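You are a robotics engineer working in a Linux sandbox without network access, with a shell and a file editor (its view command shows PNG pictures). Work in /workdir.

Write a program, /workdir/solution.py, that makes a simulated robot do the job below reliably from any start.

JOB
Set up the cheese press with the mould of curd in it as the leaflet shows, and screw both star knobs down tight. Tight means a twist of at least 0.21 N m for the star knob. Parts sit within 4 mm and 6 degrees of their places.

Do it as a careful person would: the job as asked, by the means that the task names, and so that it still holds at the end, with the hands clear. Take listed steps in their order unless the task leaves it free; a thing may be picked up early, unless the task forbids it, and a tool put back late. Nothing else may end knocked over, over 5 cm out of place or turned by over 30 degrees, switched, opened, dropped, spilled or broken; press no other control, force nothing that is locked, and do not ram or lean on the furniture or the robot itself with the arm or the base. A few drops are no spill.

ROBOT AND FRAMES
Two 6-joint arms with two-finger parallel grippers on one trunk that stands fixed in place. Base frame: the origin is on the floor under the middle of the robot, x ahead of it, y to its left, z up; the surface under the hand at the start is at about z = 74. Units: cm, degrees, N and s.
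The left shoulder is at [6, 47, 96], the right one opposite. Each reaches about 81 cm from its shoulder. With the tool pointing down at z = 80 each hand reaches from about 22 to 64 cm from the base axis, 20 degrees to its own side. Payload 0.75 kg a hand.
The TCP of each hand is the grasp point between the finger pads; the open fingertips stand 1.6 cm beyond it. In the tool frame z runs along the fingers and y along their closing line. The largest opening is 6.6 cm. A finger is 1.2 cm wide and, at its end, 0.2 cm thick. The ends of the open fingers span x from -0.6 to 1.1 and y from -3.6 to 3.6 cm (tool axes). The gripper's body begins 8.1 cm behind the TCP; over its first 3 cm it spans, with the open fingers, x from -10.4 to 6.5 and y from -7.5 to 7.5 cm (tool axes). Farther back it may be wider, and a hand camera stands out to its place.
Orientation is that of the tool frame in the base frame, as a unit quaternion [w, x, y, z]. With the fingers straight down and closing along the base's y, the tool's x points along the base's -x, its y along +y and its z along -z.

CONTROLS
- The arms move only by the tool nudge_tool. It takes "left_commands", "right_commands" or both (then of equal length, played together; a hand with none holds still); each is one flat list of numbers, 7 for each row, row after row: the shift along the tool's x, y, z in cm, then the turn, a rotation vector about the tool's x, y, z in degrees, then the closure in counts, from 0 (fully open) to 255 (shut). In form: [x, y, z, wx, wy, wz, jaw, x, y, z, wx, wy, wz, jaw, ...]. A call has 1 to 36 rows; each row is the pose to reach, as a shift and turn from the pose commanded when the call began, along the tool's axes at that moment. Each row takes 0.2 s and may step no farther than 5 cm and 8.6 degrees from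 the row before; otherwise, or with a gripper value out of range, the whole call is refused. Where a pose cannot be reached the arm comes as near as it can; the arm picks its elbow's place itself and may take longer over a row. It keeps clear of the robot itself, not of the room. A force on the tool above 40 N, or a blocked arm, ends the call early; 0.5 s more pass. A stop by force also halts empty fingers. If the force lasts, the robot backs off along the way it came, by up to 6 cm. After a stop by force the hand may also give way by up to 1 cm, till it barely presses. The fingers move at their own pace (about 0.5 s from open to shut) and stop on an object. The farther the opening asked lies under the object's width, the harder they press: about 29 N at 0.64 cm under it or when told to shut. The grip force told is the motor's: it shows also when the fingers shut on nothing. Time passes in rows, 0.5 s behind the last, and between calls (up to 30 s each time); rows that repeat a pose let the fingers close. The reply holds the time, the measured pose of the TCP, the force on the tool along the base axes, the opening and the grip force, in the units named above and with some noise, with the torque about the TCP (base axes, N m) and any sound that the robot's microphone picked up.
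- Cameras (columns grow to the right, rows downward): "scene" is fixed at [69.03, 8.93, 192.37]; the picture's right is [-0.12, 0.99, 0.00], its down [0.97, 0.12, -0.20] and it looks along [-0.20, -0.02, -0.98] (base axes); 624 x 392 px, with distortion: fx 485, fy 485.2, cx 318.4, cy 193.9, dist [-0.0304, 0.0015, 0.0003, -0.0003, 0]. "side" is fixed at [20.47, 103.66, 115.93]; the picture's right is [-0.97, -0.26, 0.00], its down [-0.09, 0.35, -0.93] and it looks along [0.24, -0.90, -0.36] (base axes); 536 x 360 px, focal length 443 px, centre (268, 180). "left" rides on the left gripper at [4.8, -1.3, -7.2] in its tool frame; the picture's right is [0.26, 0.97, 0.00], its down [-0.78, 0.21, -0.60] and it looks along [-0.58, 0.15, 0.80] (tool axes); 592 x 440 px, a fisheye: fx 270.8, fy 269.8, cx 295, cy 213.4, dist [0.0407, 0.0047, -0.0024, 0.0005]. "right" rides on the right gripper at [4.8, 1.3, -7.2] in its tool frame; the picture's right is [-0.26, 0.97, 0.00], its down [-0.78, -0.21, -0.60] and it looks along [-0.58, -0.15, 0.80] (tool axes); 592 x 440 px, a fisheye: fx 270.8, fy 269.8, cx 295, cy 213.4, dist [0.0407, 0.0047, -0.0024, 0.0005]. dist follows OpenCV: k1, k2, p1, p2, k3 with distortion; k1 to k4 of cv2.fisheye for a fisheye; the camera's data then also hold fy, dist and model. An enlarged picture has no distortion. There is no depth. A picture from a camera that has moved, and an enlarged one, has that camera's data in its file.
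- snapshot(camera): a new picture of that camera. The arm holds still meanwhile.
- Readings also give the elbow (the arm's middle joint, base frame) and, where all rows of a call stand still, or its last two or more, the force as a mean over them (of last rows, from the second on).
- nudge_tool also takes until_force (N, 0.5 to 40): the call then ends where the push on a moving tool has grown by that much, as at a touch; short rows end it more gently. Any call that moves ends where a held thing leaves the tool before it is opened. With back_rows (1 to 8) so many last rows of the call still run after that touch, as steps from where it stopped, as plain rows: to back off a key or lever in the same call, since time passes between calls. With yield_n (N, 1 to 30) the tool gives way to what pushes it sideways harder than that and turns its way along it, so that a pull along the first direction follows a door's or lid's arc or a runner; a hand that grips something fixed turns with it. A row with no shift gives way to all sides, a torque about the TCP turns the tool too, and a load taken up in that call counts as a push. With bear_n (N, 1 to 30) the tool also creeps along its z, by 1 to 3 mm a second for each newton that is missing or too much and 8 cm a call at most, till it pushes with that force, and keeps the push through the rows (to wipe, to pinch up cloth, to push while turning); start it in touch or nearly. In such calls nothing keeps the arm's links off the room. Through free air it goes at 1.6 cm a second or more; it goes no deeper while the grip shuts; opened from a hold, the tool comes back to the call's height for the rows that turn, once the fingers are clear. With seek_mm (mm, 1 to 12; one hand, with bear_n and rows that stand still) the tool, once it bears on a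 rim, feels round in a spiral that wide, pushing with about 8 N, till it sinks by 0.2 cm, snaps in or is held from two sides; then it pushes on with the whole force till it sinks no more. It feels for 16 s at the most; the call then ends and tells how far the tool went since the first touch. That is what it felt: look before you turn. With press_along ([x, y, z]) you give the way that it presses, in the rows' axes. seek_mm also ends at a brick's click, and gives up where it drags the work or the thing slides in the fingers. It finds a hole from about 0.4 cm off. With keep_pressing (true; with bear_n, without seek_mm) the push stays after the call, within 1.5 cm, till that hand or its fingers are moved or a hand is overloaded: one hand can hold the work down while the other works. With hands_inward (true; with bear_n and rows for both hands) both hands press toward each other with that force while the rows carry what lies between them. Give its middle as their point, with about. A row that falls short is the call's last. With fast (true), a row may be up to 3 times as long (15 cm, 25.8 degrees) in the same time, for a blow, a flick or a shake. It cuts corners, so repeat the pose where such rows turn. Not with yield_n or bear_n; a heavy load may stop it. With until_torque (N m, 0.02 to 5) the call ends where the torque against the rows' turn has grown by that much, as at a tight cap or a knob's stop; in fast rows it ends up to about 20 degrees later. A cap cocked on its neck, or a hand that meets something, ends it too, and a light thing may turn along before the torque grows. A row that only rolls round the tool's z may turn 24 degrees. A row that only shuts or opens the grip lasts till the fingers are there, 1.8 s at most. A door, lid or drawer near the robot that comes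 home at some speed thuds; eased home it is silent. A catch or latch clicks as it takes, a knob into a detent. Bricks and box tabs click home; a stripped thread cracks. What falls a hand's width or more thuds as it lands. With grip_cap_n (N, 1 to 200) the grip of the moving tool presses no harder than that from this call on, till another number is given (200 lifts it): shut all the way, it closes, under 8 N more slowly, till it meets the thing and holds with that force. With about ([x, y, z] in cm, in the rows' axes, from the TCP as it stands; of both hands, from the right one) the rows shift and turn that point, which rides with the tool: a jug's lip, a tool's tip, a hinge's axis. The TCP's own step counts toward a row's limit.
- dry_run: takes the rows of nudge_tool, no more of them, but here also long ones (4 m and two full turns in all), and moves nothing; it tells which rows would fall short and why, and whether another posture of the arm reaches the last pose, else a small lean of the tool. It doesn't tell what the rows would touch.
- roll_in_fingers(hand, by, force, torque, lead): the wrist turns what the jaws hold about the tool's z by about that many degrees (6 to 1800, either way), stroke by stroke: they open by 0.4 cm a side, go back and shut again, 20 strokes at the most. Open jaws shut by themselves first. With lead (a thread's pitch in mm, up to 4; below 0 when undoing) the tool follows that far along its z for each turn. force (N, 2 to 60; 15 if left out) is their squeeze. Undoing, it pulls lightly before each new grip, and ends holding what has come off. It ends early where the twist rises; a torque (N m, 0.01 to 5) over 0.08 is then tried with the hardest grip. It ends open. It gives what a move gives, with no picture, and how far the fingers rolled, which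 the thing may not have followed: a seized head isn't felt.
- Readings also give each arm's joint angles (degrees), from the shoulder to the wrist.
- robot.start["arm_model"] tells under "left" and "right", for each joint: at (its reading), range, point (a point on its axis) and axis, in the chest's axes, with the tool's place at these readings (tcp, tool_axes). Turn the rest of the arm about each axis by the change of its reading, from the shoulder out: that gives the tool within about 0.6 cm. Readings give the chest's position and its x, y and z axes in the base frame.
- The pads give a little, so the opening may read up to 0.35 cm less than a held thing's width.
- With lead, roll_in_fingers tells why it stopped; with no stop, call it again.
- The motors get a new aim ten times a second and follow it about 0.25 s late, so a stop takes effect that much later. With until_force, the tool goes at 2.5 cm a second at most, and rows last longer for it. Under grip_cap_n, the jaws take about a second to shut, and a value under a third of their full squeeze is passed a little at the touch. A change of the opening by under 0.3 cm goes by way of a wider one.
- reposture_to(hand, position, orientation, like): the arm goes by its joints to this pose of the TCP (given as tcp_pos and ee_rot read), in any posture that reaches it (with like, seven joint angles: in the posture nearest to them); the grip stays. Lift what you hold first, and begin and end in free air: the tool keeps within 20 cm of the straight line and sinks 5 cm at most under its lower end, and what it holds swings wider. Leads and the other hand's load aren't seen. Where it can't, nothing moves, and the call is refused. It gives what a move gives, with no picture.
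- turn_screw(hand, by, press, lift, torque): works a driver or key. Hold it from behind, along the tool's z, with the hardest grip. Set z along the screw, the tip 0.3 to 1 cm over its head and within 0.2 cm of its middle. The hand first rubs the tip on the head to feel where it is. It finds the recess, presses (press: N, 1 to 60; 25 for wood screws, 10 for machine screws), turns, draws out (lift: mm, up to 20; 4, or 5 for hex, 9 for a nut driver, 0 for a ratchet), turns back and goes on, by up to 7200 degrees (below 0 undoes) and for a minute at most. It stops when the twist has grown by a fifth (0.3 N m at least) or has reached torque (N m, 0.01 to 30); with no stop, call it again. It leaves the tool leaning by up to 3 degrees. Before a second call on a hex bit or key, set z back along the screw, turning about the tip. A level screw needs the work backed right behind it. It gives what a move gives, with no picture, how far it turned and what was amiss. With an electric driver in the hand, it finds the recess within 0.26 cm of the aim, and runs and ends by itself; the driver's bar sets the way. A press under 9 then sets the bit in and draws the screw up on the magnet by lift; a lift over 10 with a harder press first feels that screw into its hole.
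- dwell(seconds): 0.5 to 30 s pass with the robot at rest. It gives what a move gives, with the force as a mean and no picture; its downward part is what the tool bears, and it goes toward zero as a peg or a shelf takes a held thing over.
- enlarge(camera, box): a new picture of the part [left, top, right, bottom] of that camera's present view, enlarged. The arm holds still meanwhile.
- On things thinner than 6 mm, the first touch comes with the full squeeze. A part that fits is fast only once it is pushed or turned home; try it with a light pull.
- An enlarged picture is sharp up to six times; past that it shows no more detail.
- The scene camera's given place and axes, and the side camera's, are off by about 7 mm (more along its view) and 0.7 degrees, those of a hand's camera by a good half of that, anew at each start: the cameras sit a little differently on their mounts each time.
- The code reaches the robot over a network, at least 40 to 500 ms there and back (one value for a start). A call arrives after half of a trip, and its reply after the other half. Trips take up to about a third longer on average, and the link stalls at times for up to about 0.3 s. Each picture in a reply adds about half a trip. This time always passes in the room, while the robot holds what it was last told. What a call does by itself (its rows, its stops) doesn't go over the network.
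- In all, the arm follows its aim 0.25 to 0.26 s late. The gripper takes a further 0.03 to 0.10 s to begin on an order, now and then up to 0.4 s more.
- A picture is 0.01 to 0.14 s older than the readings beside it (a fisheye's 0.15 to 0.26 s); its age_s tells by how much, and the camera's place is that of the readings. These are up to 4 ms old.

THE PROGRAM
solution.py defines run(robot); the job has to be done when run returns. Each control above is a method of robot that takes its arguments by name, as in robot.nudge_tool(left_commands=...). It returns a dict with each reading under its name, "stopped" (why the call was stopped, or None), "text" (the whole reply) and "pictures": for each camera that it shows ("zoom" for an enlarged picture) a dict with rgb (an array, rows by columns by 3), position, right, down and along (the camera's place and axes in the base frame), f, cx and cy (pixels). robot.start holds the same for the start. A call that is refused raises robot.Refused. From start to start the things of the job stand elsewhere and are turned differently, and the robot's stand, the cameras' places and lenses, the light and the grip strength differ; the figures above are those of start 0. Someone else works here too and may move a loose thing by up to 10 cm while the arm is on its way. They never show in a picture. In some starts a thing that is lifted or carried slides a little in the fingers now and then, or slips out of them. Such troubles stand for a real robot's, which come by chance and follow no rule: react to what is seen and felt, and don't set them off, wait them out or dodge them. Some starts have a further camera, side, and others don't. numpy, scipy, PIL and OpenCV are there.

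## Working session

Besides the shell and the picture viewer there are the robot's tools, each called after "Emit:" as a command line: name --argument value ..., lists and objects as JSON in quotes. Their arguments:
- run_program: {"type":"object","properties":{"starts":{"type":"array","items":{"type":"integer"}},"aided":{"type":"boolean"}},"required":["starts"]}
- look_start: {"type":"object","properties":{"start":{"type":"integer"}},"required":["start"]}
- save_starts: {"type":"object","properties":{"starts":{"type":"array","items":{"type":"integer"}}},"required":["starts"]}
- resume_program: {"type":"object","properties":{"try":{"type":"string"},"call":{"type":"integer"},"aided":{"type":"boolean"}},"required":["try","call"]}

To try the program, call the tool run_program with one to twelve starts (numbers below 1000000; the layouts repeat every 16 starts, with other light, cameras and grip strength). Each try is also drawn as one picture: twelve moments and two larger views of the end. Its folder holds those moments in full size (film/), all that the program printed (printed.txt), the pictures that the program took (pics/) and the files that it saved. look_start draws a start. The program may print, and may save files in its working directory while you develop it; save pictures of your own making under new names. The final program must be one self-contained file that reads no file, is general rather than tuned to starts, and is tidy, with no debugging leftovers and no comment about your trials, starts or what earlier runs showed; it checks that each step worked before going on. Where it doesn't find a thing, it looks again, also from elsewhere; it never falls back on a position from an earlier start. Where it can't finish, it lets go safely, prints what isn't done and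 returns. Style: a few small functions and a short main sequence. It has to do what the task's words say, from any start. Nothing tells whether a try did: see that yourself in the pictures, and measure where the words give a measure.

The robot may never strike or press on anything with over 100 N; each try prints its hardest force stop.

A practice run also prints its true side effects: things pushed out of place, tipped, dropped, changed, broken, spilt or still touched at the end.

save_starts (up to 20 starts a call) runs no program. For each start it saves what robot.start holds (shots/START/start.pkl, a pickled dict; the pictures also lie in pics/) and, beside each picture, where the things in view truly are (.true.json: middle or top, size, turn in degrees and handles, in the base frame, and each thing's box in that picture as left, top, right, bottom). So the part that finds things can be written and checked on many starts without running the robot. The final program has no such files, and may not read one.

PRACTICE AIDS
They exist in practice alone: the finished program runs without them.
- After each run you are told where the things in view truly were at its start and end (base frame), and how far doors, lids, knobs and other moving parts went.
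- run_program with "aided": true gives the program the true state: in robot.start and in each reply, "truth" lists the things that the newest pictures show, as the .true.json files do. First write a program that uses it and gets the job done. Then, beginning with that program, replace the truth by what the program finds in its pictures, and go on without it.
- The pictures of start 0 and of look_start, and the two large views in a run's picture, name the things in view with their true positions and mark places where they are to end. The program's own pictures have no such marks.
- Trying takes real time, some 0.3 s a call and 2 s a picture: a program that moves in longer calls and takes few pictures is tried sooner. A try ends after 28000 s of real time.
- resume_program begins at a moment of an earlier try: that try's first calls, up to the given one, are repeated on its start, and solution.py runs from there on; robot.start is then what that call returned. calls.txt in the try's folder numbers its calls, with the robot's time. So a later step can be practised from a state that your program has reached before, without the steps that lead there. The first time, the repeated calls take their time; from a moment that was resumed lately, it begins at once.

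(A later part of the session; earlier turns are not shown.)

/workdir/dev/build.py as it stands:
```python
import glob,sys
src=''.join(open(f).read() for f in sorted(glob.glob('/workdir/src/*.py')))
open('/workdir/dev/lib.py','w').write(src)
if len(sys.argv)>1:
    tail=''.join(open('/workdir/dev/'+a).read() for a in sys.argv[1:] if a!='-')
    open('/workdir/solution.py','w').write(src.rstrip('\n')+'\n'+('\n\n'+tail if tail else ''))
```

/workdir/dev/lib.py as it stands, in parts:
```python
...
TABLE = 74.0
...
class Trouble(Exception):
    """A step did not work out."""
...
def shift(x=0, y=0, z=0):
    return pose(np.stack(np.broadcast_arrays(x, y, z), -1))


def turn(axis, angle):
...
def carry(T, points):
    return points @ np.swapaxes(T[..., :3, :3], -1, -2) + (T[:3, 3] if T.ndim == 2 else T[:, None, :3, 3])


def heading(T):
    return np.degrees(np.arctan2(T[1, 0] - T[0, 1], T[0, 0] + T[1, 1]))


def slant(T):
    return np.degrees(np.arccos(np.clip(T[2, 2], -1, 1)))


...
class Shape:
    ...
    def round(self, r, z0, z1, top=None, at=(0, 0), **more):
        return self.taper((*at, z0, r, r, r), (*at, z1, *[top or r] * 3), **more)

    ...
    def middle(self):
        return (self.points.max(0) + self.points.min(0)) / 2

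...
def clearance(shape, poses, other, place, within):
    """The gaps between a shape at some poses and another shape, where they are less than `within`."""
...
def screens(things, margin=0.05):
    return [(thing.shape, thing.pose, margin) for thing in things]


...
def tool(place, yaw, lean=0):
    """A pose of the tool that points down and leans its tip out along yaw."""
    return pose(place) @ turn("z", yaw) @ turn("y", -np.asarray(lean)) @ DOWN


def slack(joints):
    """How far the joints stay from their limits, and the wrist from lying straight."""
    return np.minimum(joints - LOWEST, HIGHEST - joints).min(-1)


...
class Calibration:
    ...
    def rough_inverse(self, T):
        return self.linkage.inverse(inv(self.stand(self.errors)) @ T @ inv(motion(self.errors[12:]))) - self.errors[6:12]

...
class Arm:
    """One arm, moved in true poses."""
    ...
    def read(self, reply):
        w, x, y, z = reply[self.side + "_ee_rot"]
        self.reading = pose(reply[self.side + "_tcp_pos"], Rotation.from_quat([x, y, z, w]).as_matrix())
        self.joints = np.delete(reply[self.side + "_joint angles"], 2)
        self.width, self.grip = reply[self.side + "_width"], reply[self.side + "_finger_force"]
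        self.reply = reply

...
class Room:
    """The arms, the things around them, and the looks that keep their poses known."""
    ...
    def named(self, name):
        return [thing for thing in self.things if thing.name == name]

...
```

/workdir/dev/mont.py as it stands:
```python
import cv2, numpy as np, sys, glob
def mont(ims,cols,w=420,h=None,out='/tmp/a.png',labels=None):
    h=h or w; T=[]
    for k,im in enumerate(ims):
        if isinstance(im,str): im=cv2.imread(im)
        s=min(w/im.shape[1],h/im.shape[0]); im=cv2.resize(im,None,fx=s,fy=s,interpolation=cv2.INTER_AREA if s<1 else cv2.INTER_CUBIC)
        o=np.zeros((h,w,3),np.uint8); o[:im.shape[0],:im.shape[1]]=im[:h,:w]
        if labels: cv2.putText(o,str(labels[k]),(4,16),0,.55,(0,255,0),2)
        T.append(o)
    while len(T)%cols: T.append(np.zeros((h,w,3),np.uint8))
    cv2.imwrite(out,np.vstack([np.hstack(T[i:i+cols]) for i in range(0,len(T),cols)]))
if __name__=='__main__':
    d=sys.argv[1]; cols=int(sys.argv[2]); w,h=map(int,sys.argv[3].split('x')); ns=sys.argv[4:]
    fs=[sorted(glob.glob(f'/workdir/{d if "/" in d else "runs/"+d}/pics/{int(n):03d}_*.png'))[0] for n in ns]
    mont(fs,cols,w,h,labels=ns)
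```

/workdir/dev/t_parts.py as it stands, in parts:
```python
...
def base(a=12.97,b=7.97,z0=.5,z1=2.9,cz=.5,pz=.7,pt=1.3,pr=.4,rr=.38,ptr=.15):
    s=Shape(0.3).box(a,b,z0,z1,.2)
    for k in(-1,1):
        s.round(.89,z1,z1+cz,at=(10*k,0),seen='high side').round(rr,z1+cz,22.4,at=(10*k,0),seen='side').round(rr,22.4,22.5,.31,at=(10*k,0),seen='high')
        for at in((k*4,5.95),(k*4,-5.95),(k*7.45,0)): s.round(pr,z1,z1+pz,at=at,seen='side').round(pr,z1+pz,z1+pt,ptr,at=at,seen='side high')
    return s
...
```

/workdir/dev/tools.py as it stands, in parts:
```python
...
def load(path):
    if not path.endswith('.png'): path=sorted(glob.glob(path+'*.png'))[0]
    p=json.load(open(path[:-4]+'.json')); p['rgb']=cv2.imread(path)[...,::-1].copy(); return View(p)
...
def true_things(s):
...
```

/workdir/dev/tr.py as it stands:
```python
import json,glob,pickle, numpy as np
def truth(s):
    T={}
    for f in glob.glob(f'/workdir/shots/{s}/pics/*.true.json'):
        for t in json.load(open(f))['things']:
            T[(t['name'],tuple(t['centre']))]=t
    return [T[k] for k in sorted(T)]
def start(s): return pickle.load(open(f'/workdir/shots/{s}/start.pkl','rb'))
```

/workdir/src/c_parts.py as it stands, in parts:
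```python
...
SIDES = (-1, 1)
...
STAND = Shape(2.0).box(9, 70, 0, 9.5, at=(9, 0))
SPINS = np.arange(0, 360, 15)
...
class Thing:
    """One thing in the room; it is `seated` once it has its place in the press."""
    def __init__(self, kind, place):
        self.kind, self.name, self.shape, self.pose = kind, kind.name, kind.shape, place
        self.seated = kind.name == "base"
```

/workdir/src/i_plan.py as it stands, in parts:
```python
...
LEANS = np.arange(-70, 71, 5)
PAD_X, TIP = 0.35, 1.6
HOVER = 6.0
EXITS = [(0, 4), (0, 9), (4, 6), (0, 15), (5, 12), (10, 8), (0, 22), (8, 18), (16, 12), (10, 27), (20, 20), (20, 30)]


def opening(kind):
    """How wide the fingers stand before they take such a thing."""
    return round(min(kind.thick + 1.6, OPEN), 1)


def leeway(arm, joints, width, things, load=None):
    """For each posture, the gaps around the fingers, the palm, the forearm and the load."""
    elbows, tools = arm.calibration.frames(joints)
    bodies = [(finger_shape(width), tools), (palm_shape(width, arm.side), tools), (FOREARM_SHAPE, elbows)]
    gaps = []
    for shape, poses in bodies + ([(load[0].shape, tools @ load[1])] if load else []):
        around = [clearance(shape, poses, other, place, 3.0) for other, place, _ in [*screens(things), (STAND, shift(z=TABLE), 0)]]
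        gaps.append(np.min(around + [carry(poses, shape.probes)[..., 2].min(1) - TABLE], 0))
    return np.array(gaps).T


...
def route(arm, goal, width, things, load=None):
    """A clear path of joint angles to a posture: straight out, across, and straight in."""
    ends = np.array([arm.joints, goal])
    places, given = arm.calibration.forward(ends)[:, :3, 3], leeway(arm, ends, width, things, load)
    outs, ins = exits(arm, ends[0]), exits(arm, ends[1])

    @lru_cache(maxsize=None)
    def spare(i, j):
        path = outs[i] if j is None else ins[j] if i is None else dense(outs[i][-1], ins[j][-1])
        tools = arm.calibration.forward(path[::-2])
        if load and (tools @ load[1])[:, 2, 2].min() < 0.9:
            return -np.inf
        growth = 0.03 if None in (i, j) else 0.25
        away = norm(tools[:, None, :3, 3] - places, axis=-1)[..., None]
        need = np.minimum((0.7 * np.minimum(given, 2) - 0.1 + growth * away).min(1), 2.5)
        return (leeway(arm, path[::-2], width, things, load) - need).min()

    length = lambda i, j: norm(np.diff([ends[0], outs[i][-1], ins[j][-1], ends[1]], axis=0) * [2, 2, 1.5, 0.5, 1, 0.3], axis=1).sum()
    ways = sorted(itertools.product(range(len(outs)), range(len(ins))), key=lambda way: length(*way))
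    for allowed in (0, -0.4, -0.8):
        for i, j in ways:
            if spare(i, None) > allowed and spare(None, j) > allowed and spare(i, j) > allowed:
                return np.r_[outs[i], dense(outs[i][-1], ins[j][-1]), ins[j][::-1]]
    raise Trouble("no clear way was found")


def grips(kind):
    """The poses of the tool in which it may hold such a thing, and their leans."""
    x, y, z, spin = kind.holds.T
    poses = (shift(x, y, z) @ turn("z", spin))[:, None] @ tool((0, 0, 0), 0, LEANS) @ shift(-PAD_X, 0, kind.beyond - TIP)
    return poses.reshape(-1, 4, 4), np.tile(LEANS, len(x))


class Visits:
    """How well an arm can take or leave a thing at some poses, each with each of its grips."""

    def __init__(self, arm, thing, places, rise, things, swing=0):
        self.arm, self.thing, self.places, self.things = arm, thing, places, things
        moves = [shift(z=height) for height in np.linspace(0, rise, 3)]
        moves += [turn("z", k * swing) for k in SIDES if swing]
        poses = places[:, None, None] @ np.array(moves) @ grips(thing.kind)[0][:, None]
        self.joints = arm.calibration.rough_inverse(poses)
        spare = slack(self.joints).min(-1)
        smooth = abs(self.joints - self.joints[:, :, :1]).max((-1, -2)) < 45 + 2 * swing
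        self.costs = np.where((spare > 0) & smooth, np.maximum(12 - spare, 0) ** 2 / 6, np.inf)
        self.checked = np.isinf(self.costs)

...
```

```bash
cd /workdir && python3 - <<'E'
import re
s=open('src/i_plan.py').read()
s=s[:s.index('def grips(kind):')]
s+='''@lru_cache(maxsize=None)
def grips(kind):
    """The poses of the tool in which it may hold such a thing, and the effort that each one means."""
    x, y, z, spin = kind.holds.T
    poses = (shift(x, y, z) @ turn("z", spin))[:, None] @ tool((0, 0, 0), 0, LEANS) @ shift(-PAD_X, 0, kind.beyond - TIP)
    return poses.reshape(-1, 4, 4), np.tile(abs(LEANS) * 0.5, len(x))


class Seat:
    """A place for a thing, on the table or on a carrier; `entry` above it the thing meets its guides."""

    def __init__(self, place, entry=0.0, carrier=None):
        self.place, self.entry, self.carrier = place, entry, carrier
        self.rise = max(entry + 2.5, HOVER + TABLE - self.pose[2, 3])

    @property
    def pose(self):
        return self.carrier.pose @ self.place if self.carrier else self.place

    def turned(self, spin):
        return Seat(self.place @ turn("z", spin), self.entry, self.carrier)


class Visits:
    """How well an arm can take or leave a thing at a seat: a cost for each spin there and each grip."""

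    def __init__(self, room, arm, thing, seat, spins=(0,), swing=0):
        self.arm, self.thing, self.seat, self.spins, self.swing = arm, thing, seat, spins, swing
        self.others = [other for other in room.things if other is not thing]
        self.places = seat.pose @ turn("z", spins)
        stations = [shift(z=height) @ self.places for height in np.linspace(0, seat.rise, 3)]
        stations += [self.places @ turn("z", k * angle) for k in SIDES for angle in range(swing, 9, -30)]
        self.joints = arm.calibration.rough_inverse(np.stack(stations, 1)[:, None] @ grips(thing.kind)[0][:, None])
        spare = slack(self.joints).min(-1)
        smooth = abs(self.joints - self.joints[:, :, :1]).max((-1, -2)) < 45 + 1.5 * swing
        self.costs = np.where((spare > 0) & smooth, np.maximum(12 - spare, 0) ** 2 / 6, np.inf)
        self.checked = np.isinf(self.costs)

    def check(self, spin, grip):
        """Adds the cost of tight clearances to an entry and its equals; tells whether that was news."""
        if self.checked[spin, grip]:
            return False
        joints, kind = self.joints[spin, grip], self.thing.kind
        gaps = leeway(self.arm, joints, opening(kind), self.others + [Thing(kind, self.places[spin])]).min(0)
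        equal = abs(self.joints[:, :, 0] - joints[0]).max(-1) < 0.01
        self.checked |= equal
        self.costs[equal] += np.maximum([0.5, 1.3, 2.5] - gaps, 0) @ [40, 30, 15] if all(gaps > [0.05, 0.35, 1]) else np.inf
        return True


class Plan:
    """The best grip and spin for a visit to a seat, coming from a start; the cost is infinite beyond a limit."""

    def __init__(self, end, start=None, limit=np.inf):
        self.arm, self.thing, self.swing, self.cost = end.arm, end.thing, end.swing, np.inf
        poses, effort = grips(end.thing.kind)
        if start:
            effort = effort + 0.02 * norm(end.joints[:, :, 0] - start.joints[:, :, 0], axis=-1)
        for _ in range(600):
            costs = effort + end.costs + (start.costs if start else 0)
            spin, grip = np.unravel_index(costs.argmin(), costs.shape)
            if not costs[spin, grip] < limit:
                return
            if not (start and start.check(0, grip)) and not end.check(spin, grip):
                self.cost, self.grip, self.seat = costs[spin, grip], poses[grip], end.seat.turned(end.spins[spin])
                return


def cheapest(plans):
    return min(plans, key=lambda plan: plan.cost)


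def free_spots(room, thing):
    """Seats on the table that are clear of all other things, those before the robot first."""
    x, y, spin = np.mgrid[27:68:4, -44:45:4, :max(thing.kind.period, 360 * (thing.kind.period == 0)):30].reshape(3, -1)
    places = (shift(x, y, TABLE) @ turn("z", spin))[np.argsort(np.hypot(x - 33, y), kind="stable")]
    for other, place, _ in [*screens(t for t in room.things if t is not thing), (STAND, shift(1, 0, TABLE), 0)]:
        places = np.concatenate([part[clearance(thing.shape, part, other, place, 3.0) > 2.5]
                                 for part in np.array_split(places, 20)])
    return [Seat(place) for place in places]


def plan_carry(room, thing, seat):
    """The best way to bring a thing to its seat, or first to a spot from where that goes much better."""
    spins, swing = (0, 180) if thing.kind.period == 180 else SPINS, STROKE * (thing.name == "star knob")
    starts = [Visits(room, arm, thing, Seat(thing.pose, thing.entry)) for arm in room.arms]
    ends = [Visits(room, arm, thing, seat, spins, swing) for arm in room.arms]
    best = cheapest(map(Plan, ends, starts))
    limit, least = best.cost - DETOUR, cheapest(map(Plan, ends)).cost
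    for spot in free_spots(room, thing) if limit > least else []:
        stops = [Visits(room, arm, thing, spot) for arm in room.arms]
        onward = cheapest(map(Plan, ends, stops, [limit] * 2)).cost
        first = cheapest(map(Plan, stops, starts, [limit - onward] * 2)) if onward < limit else None
        if first and first.cost < np.inf:
            best, limit = first, first.cost + onward - 4
        if limit < least:
            break
    if np.isinf(best.cost):
        raise Trouble(f"no way was found to bring the {thing.name} to its place")
    return best


'''
s=s.replace("HOVER = 6.0\n","HOVER = 6.0\nSTROKE = 32\nDETOUR = 25\n")
open('src/i_plan.py','w').write(s)
s=open('src/c_parts.py').read()
s=s.replace('''        self.seated = kind.name == "base"
''','''        self.seated, self.entry = kind.name == "base", 0.0
''')
open('src/c_parts.py','w').write(s)
E
cat > dev/t_plan.py <<'E'
from tools import *
class Fake:
    def __init__(s,st): s.start=st
SEATS=[('whey pan',3.1,1.3),('draining grid',3.5,2.1),('mould',4.3,3.5),('follower',9.3,2.1),('pressing block',10.1,3.3),('cross bar',15.75,7.1),('spring',17.75,4.75),('washer',20.95,1.55),('star knob',22.05,.45)]
def fake_room(s):
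    room=Room.__new__(Room); r=Fake(start(s)); room.arms=[Arm(r,k) for k in('left','right')]; room.things=true_things(s); room.base=room.named('base')[0]; return room
def lean(p): return round(180-slant(p.grip))
if __name__=='__main__':
  for s in (map(int,sys.argv[1:]) if len(sys.argv)>1 else range(16)):
    room=fake_room(s); base=room.base; out=[]; t0=time.time()
    for n,z,entry in SEATS:
        c=sorted(room.named(n),key=lambda t:t.pose[1,3])
        seats=sorted([Seat(shift(x,0,z),entry,base) for x in ([0] if len(c)==1 else (-10,10))],key=lambda s:s.pose[1,3])
        for t,seat in zip(c,seats):
            o=n.split()[-1][:4]+':'
            try:
              for _ in range(3):
                p=plan_carry(room,t,seat); o+='%s%d/%d'%(p.arm.side[0],lean(p),p.cost); t.pose=p.seat.pose
                if p.seat.carrier: break
                o+='>(%.0f,%.0f)>'%tuple(t.pose[:2,3])
            except Trouble: o+='!!'; t.pose=seat.pose
            out.append(o)
    print(s,'%.0fs'%(time.time()-t0),' '.join(out),flush=True)
E
python3 dev/build.py && cd dev && (timeout 550 python3 t_plan.py 0 1 2 3 4 5 6 7 > /tmp/p0.txt 2>&1 & timeout 550 python3 t_plan.py 8 9 10 11 12 13 14 15 > /tmp/p1.txt 2>&1; wait; cat /tmp/p0.txt /tmp/p1.txt)
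```

```text
8 2s pan:l0/1 grid:l40/48 moul:r0/0 foll:r5/4 bloc:r30/16 bar:l20/14 spri:r0/1 spri:r35/18 wash:r0/0 wash:r35/18 knob:r0/1 knob:r40/22
9 31s pan:l0/0 grid:!! moul:r0/1 foll:r10/6 bloc:r35/19 bar:l0/1 spri:r5/5 spri:r45/25 wash:r0/1 wash:r45/24 knob:r45/33 knob:r55/40
10 7s pan:l5/4 grid:l45/37 moul:r0/1 foll:r15/8 bloc:r15/9 bar:l0/1>(31,0)>r10/7 spri:r0/1 spri:r45/24 wash:r0/0 wash:r40/21 knob:r0/1 knob:r45/51
11 3s pan:l0/1 grid:l45/45 moul:l10/7 foll:r25/15 bloc:r35/19 bar:l0/1 spri:r40/22 spri:r30/17 wash:r40/21 wash:r30/16 knob:r50/28 knob:r35/19
12 7s pan:r0/1 grid:l0/5>(31,4)>l45/41 moul:r0/0 foll:r0/1 bloc:r0/1 bar:l0/1>(35,0)>r0/0 spri:r0/1 spri:r10/6 wash:r0/1 wash:r5/4 knob:r20/14 knob:r10/7
13 16s pan:l20/12 grid:l50/51 moul:r0/1 foll:r50/41 bloc:r5/4 bar:l0/2>(31,4)>r0/0 spri:r0/1 spri:r35/19 wash:r0/1 wash:r35/19 knob:r0/1 knob:r40/22
```

```bash
cd /workdir; cat /tmp/p0.txt; echo ---; cat /tmp/p1.txt; ps aux | grep t_plan | head; tail -30 src/i_plan.py; free -m
```

```text
---
8 2s pan:l0/1 grid:l40/48 moul:r0/0 foll:r5/4 bloc:r30/16 bar:l20/14 spri:r0/1 spri:r35/18 wash:r0/0 wash:r35/18 knob:r0/1 knob:r40/22
9 31s pan:l0/0 grid:!! moul:r0/1 foll:r10/6 bloc:r35/19 bar:l0/1 spri:r5/5 spri:r45/25 wash:r0/1 wash:r45/24 knob:r45/33 knob:r55/40
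10 7s pan:l5/4 grid:l45/37 moul:r0/1 foll:r15/8 bloc:r15/9 bar:l0/1>(31,0)>r10/7 spri:r0/1 spri:r45/24 wash:r0/0 wash:r40/21 knob:r0/1 knob:r45/51
11 3s pan:l0/1 grid:l45/45 moul:l10/7 foll:r25/15 bloc:r35/19 bar:l0/1 spri:r40/22 spri:r30/17 wash:r40/21 wash:r30/16 knob:r50/28 knob:r35/19
12 7s pan:r0/1 grid:l0/5>(31,4)>l45/41 moul:r0/0 foll:r0/1 bloc:r0/1 bar:l0/1>(35,0)>r0/0 spri:r0/1 spri:r10/6 wash:r0/1 wash:r5/4 knob:r20/14 knob:r10/7
13 16s pan:l20/12 grid:l50/51 moul:r0/1 foll:r50/41 bloc:r5/4 bar:l0/2>(31,4)>r0/0 spri:r0/1 spri:r35/19 wash:r0/1 wash:r35/19 knob:r0/1 knob:r40/22
agent     2824  0.0  0.0   4320  2648 ?        S    15:06   0:00 grep t_plan
def free_spots(room, thing):
    """Seats on the table that are clear of all other things, those before the robot first."""
    x, y, spin = np.mgrid[27:68:4, -44:45:4, :max(thing.kind.period, 360 * (thing.kind.period == 0)):30].reshape(3, -1)
    places = (shift(x, y, TABLE) @ turn("z", spin))[np.argsort(np.hypot(x - 33, y), kind="stable")]
    for other, place, _ in [*screens(t for t in room.things if t is not thing), (STAND, shift(1, 0, TABLE), 0)]:
        places = np.concatenate([part[clearance(thing.shape, part, other, place, 3.0) > 2.5]
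                                 for part in np.array_split(places, 20)])
    return [Seat(place) for place in places]


def plan_carry(room, thing, seat):
    """The best way to bring a thing to its seat, or first to a spot from where that goes much better."""
    spins, swing = (0, 180) if thing.kind.period == 180 else SPINS, STROKE * (thing.name == "star knob")
    starts = [Visits(room, arm, thing, Seat(thing.pose, thing.entry)) for arm in room.arms]
    ends = [Visits(room, arm, thing, seat, spins, swing) for arm in room.arms]
    best = cheapest(map(Plan, ends, starts))
    limit, least = best.cost - DETOUR, cheapest(map(Plan, ends)).cost
    for spot in free_spots(room, thing) if limit > least else []:
        stops = [Visits(room, arm, thing, spot) for arm in room.arms]
        onward = cheapest(map(Plan, ends, stops, [limit] * 2)).cost
        first = cheapest(map(Plan, stops, starts, [limit - onward] * 2)) if onward < limit else None
        if first and first.cost < np.inf:
            best, limit = first, first.cost + onward - 4
        if limit < least:
            break
    if np.isinf(best.cost):
        raise Trouble(f"no way was found to bring the {thing.name} to its place")
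    return best


               total        used        free      shared  buff/cache   available
Mem:            3984         216        3863          13          55        3767
Swap:              0           0           0
```

```bash
cd /workdir/dev && timeout 60 python3 -c "
import faulthandler; faulthandler.dump_traceback_later(40,exit=True)
import sys; sys.argv=['x','0']
import t_plan
from t_plan import *
room=fake_room(0); base=room.base
for n,z,entry in SEATS:
    c=sorted(room.named(n),key=lambda t:t.pose[1,3])
    seats=sorted([Seat(shift(x,0,z),entry,base) for x in ([0] if len(c)==1 else (-10,10))],key=lambda s:s.pose[1,3])
    for t,seat in zip(c,seats):
        t0=time.time(); p=plan_carry(room,t,seat); print(n,p.arm.side,lean(p),p.cost,bool(p.seat.carrier),time.time()-t0,flush=True); t.pose=seat.pose
" 2>&1 | tail -30
```

```text
whey pan left 0 2.1928485970085108 True 0.41278648376464844
draining grid left 55 41.9549618232767 True 0.6798832416534424
mould right 45 41.3464235816517 True 22.60594892501831
follower right 0 1.8955002442967055 False 0.8021368980407715
pressing block left 10 5.635061807223383 True 0.8518061637878418
cross bar left 15 10.185137813681457 True 0.03782939910888672
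spring right 30 16.504975514951568 True 0.18401885032653809
Timeout (0:00:40)!
Thread 0x00007f81c88a2780 (most recent call first):
  File "/workdir/dev/lib.py", line 40 in turn
  File "/workdir/dev/lib.py", line 773 in frames
  File "/workdir/dev/lib.py", line 836 in frames
  File "/workdir/dev/lib.py", line 1143 in leeway
  File "/workdir/dev/lib.py", line 1236 in check
  File "/workdir/dev/lib.py", line 1256 in __init__
  File "/workdir/dev/lib.py", line 1262 in cheapest
  File "/workdir/dev/lib.py", line 1284 in plan_carry
  File "<string>", line 11 in <module>
```

```bash
cd /workdir && python3 - <<'E'
s=open('src/i_plan.py').read()
a=s.index("    best = cheapest(map(Plan, ends, starts))"); b=s.index("    if np.isinf(best.cost):\n        raise Trouble(f\"no way was found to bring")
s=s[:a]+'''    best, taking, leaving = cheapest(ends, starts), cheapest(starts).cost, cheapest(ends).cost
    limit = best.cost - DETOUR
    for spot in free_spots(room, thing) if limit > taking + leaving else []:
        stops = [Visits(room, arm, thing, spot) for arm in room.arms]
        onward = cheapest(ends, stops, limit=limit - taking, patience=8).cost
        first = onward < np.inf and cheapest(stops, starts, limit=limit - onward, patience=8)
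        if first and first.cost < np.inf:
            best, limit = first, first.cost + onward - 6
        if limit < taking + leaving + 4:
            break
'''+s[b:]
s=s.replace('''def cheapest(plans):
    return min(plans, key=lambda plan: plan.cost)
''','''def cheapest(*visits, **bounds):
    """The best of the plans for these ends, or for these ends and starts."""
    return min((Plan(*pair, **bounds) for pair in zip(*visits)), key=lambda plan: plan.cost)
''')
s=s.replace("def __init__(self, end, start=None, limit=np.inf):","def __init__(self, end, start=None, limit=np.inf, patience=600):").replace("for _ in range(600):","for _ in range(patience):")
s=s.replace('''    gaps = []
    for shape, poses in bodies + ([(load[0].shape, tools @ load[1])] if load else []):
        around = [clearance(shape, poses, other, place, 3.0) for other, place, _ in [*screens(things), (STAND, shift(z=TABLE), 0)]]
        gaps.append(np.min(around + [carry(poses, shape.probes)[..., 2].min(1) - TABLE], 0))
    return np.array(gaps).T
''','''    others = [(thing.shape, thing.pose) for thing in things] + [(STAND, shift(z=TABLE))]
    middles, sizes = np.array([carry(T, other.middle) for other, T in others]), [norm(other.half) for other, _ in others]
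    gaps = []
    for shape, poses in bodies + ([(load[0].shape, tools @ load[1])] if load else []):
        near = norm(carry(poses, shape.middle[None]) - middles, axis=-1).min(0) - sizes < norm(shape.half) + 3
        around = [clearance(shape, poses, *other, 3.0) for other in itertools.compress(others, near)]
        gaps.append(np.min(around + [np.minimum(carry(poses, shape.probes)[..., 2].min(1) - TABLE, 3)], 0))
    return np.array(gaps).T
''')
open('src/i_plan.py','w').write(s)
E
python3 dev/build.py && cd dev && (timeout 200 python3 t_plan.py 0 1 2 3 4 5 6 7 > /tmp/p0.txt 2>&1 & timeout 200 python3 t_plan.py 8 9 10 11 12 13 14 15 > /tmp/p1.txt 2>&1; wait; cat /tmp/p0.txt /tmp/p1.txt)
```

```text
0 73s pan:l0/2 grid:l55/41 moul:r45/41 foll:r0/1>(31,0)>l5/4 bloc:l10/5 bar:l15/10 spri:r30/16 spri:l45/78 wash:r30/16 wash:!! knob:r35/18 knob:l40/27
1 3s pan:l5/5 grid:l35/58 moul:r0/1 foll:r15/9 bloc:r10/6 bar:l0/2>(31,12)>r5/3 spri:r0/1 spri:r30/17 wash:r0/1 wash:r25/13 knob:r0/1 knob:r30/16
2 6s pan:r15/17 grid:l0/2>(35,0)>r45/43 moul:r0/1 foll:r10/7 bloc:r15/9 bar:l0/1>(31,0)>r20/12 spri:r30/16 spri:r35/22 wash:r5/3 wash:r35/19 knob:r5/3 knob:r40/23
3 4s pan:l20/15 grid:l50/43 moul:r0/0 foll:r0/1 bloc:r0/1 bar:l0/0>(35,4)>r0/1 spri:r0/1 spri:!! wash:r0/1 wash:r15/8 knob:r0/1 knob:r25/14
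4 4s pan:l10/8 grid:l45/53 moul:r0/0 foll:r0/1 bloc:r55/38 bar:l0/1>(35,4)>r0/0 spri:r15/9 spri:r0/1 wash:r10/6 wash:r10/6 knob:r35/19 knob:r0/1
5 4s pan:l0/0>(31,4)>r0/0 grid:l35/58 moul:r0/0 foll:r0/1 bloc:r0/1 bar:l0/2>(35,4)>r0/1 spri:r20/12 spri:r25/13 wash:r0/1 wash:r20/11 knob:r20/12 knob:r20/13
6 3s pan:l5/4 grid:l60/49 moul:r0/1 foll:r0/2 bloc:r0/0 bar:l25/28 spri:r15/9 spri:r0/1 wash:r10/7 wash:r0/1 knob:r45/40 knob:r25/15
7 3s pan:l0/5 grid:l35/64 moul:r30/17 foll:r0/1 bloc:!! bar:l0/1>(31,8)>r0/0 spri:r0/1 spri:r40/21 wash:r5/3 wash:r35/18 knob:r15/8 knob:r40/23
8 3s pan:l0/1 grid:l40/48 moul:r0/0 foll:r5/4 bloc:r30/16 bar:l20/14 spri:r0/1 spri:r35/18 wash:r0/0 wash:r35/18 knob:r0/1 knob:r40/22
9 3s pan:l0/0 grid:!! moul:r0/1 foll:r10/6 bloc:r35/19 bar:l0/1 spri:r5/5 spri:r45/25 wash:r0/1 wash:r45/24 knob:r45/33 knob:r55/40
10 3s pan:l5/4 grid:l45/37 moul:r0/1 foll:r15/8 bloc:r15/9 bar:l0/1>(31,0)>r10/7 spri:r0/1 spri:r45/24 wash:r0/0 wash:r40/21 knob:r0/1 knob:r45/51
11 3s pan:l0/1 grid:l45/45 moul:l10/7 foll:r25/15 bloc:r35/19 bar:l0/1 spri:r40/22 spri:r30/17 wash:r40/21 wash:r30/16 knob:r50/28 knob:r35/19
12 5s pan:r0/1 grid:l0/5>(31,4)>l45/41 moul:r0/0 foll:r0/1 bloc:r0/1 bar:l0/1>(35,0)>r0/0 spri:r0/1 spri:r10/6 wash:r0/1 wash:r5/4 knob:r20/14 knob:r10/7
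13 2s pan:l20/12 grid:l50/51 moul:r0/1 foll:r50/41 bloc:r5/4 bar:l0/2>(31,4)>r0/0 spri:r0/1 spri:r35/19 wash:r0/1 wash:r35/19 knob:r0/1 knob:r40/22
14 109s pan:l0/1 grid:l50/48 moul:l15/8 foll:r45/24 bloc:r45/26 bar:l20/23 spri:r30/16 spri:r0/1>(31,0)>l10/5 wash:r30/16 wash:!! knob:r35/20 knob:r50/46>(27,-8)>l10/6
```

```bash
cd /workdir/dev && cat > t_reach.py <<'E'
from t_plan import *
import lib
def explore(s,name,holds,beyonds,stage,near,rise=3):
    room=fake_room(s); base=room.base
    for n,z,e in SEATS[:stage]:
        for t in room.named(n): t.pose=base.pose@shift(0,0,z)
    t=min(room.named(name),key=lambda t:norm(t.pose[:2,3]-near)); others=[o for o in room.things if o is not t]
    print('==',s,name,t.pose[:3,3],heading(t.pose))
    for arm in room.arms:
      for b in beyonds:
        x,y,z,spin=np.array(holds,float).T; L=np.arange(-85,86,2.5)
        G=((shift(x,y,z)@turn('z',spin))[:,None]@tool((0,0,0),0,L)@shift(-PAD_X,0,b-TIP)).reshape(-1,4,4); LL=np.tile(L,len(x)); H=np.repeat(np.arange(len(x)),len(L))
        J=arm.calibration.rough_inverse(np.array([shift(z=h)@t.pose for h in (0,rise)])[None]@G[:,None]); sp=slack(J).min(-1)
        idx=np.argsort(-sp)[:400]; idx=idx[sp[idx]>-4]; out=[]
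        for i in idx:
            g=leeway(arm,J[i],opening(t.kind),room.things).min(0); out.append((min(sp[i]/3,g[0]*3,g[1],g[2]/2),i,g))
        out.sort(key=lambda o:-o[0])
        for m,i,g in out[:2]: print(arm.side,'beyond',b,'hold',holds[H[i]],'lean',LL[i],'slack %.1f'%sp[i],'gaps',g,'J',J[i,0].round(0))
R=lambda z:[(0,0,z,a) for a in range(0,360,5)]
explore(7,'pressing block',R(4.2)+R(5.1),[1.0,0.3,-0.3],4,(66,-2))
explore(3,'spring',R(2.2)+R(2.7),[0.8,0.3],6,(61,-5))
explore(0,'spring',R(2.2),[0.8,0.3],6,(66,12))
explore(9,'draining grid',[(k*5.88,y,3.1,s) for k in(-1,1) for y in (-.8,0,.8) for s in(90,270)],[1.0,0.3],1,(63,-1))
explore(9,'draining grid',[(k*5.88,0,3.3,s) for k in(-1,1) for s in(0,180)],[1.0,0.3],1,(63,-1))
E
timeout 400 python3 t_reach.py; cat /tmp/p1.txt | tail -1
```

```text
== 7 pressing block [66.1 -2.3 74. ] -5.0
left beyond -0.3 hold (0, 0, 5.1, 330) lean 60.0 slack -2.5 gaps [0.863 0.351 3.   ] J [ 41.  72.  35. -22.  14.  24.]
left beyond -0.3 hold (0, 0, 5.1, 320) lean 75.0 slack -2.5 gaps [ 0.813 -0.192  3.   ] J [  37.   72.   46.  150.   15. -153.]
right beyond 1.0 hold (0, 0, 5.1, 225) lean -52.5 slack 1.4 gaps [0.915 1.317 3.   ] J [ 36.  69.  41.  11.  18. 167.]
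right beyond 1.0 hold (0, 0, 5.1, 45) lean 75.0 slack 1.2 gaps [0.899 0.549 3.   ] J [  35.   69.   55.  166.   19. -168.]
right beyond 0.3 hold (0, 0, 5.1, 230) lean -52.5 slack 3.1 gaps [0.857 2.214 3.   ] J [ 34.  67.  44.  27.  19. 148.]
right beyond 0.3 hold (0, 0, 5.1, 235) lean -55.0 slack 2.7 gaps [0.859 1.604 3.   ] J [ 33.  67.  44.  45.  20. 127.]
right beyond -0.3 hold (0, 0, 5.1, 230) lean -50.0 slack 4.1 gaps [0.804 2.775 3.   ] J [ 34.  66.  43.  22.  23. 153.]
right beyond -0.3 hold (0, 0, 5.1, 55) lean 55.0 slack 4.1 gaps [0.823 3.    3.   ] J [ 33.  66.  45.  44.  21. -52.]
== 3 spring [60.8 -4.6 74. ] -53.0
left beyond 0.8 hold (0, 0, 2.7, 10) lean 55.0 slack -2.1 gaps [0.892 0.977 3.   ] J [43. 72. 39. -1. 14.  1.]
left beyond 0.8 hold (0, 0, 2.7, 0) lean 70.0 slack -2.3 gaps [ 0.904 -0.471  3.   ] J [  40.   72.   48.  129.   16. -135.]
left beyond 0.3 hold (0, 0, 2.7, 185) lean -52.5 slack -0.6 gaps [ 0.913 -0.186  3.   ] J [ 42.  71.  41.  17.  17. 160.]
left beyond 0.3 hold (0, 0, 2.7, 195) lean -52.5 slack -0.7 gaps [ 0.905 -0.186  3.   ] J [  45.   71.   41.  -19.   17. -158.]
right beyond 0.8 hold (0, 0, 2.7, 115) lean 40.0 slack 5.8 gaps [ 0.9   -0.071  2.017] J [ 32.  64.  47.  32.  37. -50.]
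right beyond 0.8 hold (0, 0, 2.7, 120) lean 52.5 slack 6.9 gaps [ 0.892 -0.201  3.   ] J [ 30.  63.  56.  65.  32. -86.]
right beyond 0.3 hold (0, 0, 2.7, 120) lean 52.5 slack 8.0 gaps [ 0.908 -0.201  3.   ] J [ 29.  62.  58.  66.  32. -87.]
right beyond 0.3 hold (0, 0, 2.7, 120) lean 50.0 slack 7.9 gaps [ 0.91  -0.201  3.   ] J [ 30.  62.  56.  59.  33. -80.]
== 0 spring [66.  11.5 74. ] -151.0
left beyond 0.8 hold (0, 0, 2.2, 90) lean 42.5 slack 2.4 gaps [0.898 0.852 1.088] J [ 24.  68.  42.  39.  41. -60.]
left beyond 0.8 hold (0, 0, 2.2, 90) lean 45.0 slack 3.4 gaps [0.895 0.417 1.472] J [ 23.  67.  45.  44.  38. -66.]
left beyond 0.3 hold (0, 0, 2.2, 90) lean 45.0 slack 4.6 gaps [0.951 0.77  1.679] J [ 23.  65.  47.  45.  38. -67.]
left beyond 0.3 hold (0, 0, 2.2, 85) lean 45.0 slack 1.9 gaps [0.951 0.77  2.608] J [ 22.  68.  42.  45.  44. -70.]
== 9 draining grid [63.4 -1.1 74. ] -124.0
left beyond 1.0 hold (-5.88, -0.8, 3.1, 90) lean 50.0 slack 1.2 gaps [0.93  2.838 3.   ] J [36. 69. 42. -4. 19.  5.]
left beyond 1.0 hold (-5.88, -0.8, 3.1, 90) lean 47.5 slack -0.2 gaps [0.93  2.956 3.   ] J [36. 70. 38. -3. 25.  4.]
left beyond 0.3 hold (-5.88, -0.8, 3.1, 90) lean 47.5 slack 2.3 gaps [0.911 3.    3.   ] J [36. 68. 42. -4. 23.  5.]
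left beyond 0.3 hold (-5.88, -0.8, 3.1, 90) lean 50.0 slack 1.7 gaps [0.911 3.    3.   ] J [36. 66. 46. -5. 18.  6.]
== 9 draining grid [63.4 -1.1 74. ] -124.0
right beyond 1.0 hold (5.88, 0, 3.3, 0) lean -22.5 slack -2.0 gaps [-0.274  2.312  3.   ] J [ 35.  72.  24.   9.  63. 156.]
right beyond 1.0 hold (5.88, 0, 3.3, 0) lean -25.0 slack 2.2 gaps [-0.277  1.93   3.   ] J [ 34.  68.  34.  11.  56. 154.]
right beyond 0.3 hold (5.88, 0, 3.3, 180) lean 67.5 slack 12.3 gaps [-0.12  -0.091  0.904] J [  30.   58.   77.  128.   31. -143.]
right beyond 0.3 hold (5.88, 0, 3.3, 180) lean 65.0 slack 10.8 gaps [-0.144  0.597  1.727] J [  30.   57.   77.  123.   28. -138.]
14 109s pan:l0/1 grid:l50/48 moul:l15/8 foll:r45/24 bloc:r45/26 bar:l20/23 spri:r30/16 spri:r0/1>(31,0)>l10/5 wash:r30/16 wash:!! knob:r35/20 knob:r50/46>(27,-8)>l10/6
```

```bash
cd /workdir/dev && sed -i '/^explore(/d' t_reach.py && cat >> t_reach.py <<'E'
for st in (0,5): explore(3,'spring',R(2.2)+R(2.7),[0.8],st,(61,-5),4)
explore(0,'spring',R(2.2),[0.8],0,(66,12),4)
E
sed -i 's/\[:400\]/[:1500]/' t_reach.py; timeout 400 python3 t_reach.py | grep -v '^left.*slack -'
```

```text
== 3 spring [60.8 -4.6 74. ] -53.0
right beyond 0.8 hold (0, 0, 2.7, 105) lean 35.0 slack 5.5 gaps [0.907 1.174 1.628] J [ 35.  64.  44.  16.  39. -26.]
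right beyond 0.8 hold (0, 0, 2.7, 105) lean 37.5 slack 7.1 gaps [0.904 0.809 1.848] J [ 35.  63.  48.  19.  34. -30.]
== 3 spring [60.8 -4.6 74. ] -53.0
right beyond 0.8 hold (0, 0, 2.7, 105) lean 35.0 slack 5.5 gaps [0.907 1.174 1.628] J [ 35.  64.  44.  16.  39. -26.]
right beyond 0.8 hold (0, 0, 2.7, 105) lean 37.5 slack 7.1 gaps [0.904 0.809 1.848] J [ 35.  63.  48.  19.  34. -30.]
== 0 spring [66.  11.5 74. ] -151.0
left beyond 0.8 hold (0, 0, 2.2, 95) lean 40.0 slack 3.4 gaps [0.9   1.284 2.019] J [ 25.  67.  43.  32.  39. -50.]
left beyond 0.8 hold (0, 0, 2.2, 95) lean 42.5 slack 4.6 gaps [0.898 0.852 2.337] J [ 25.  65.  47.  37.  36. -56.]
```

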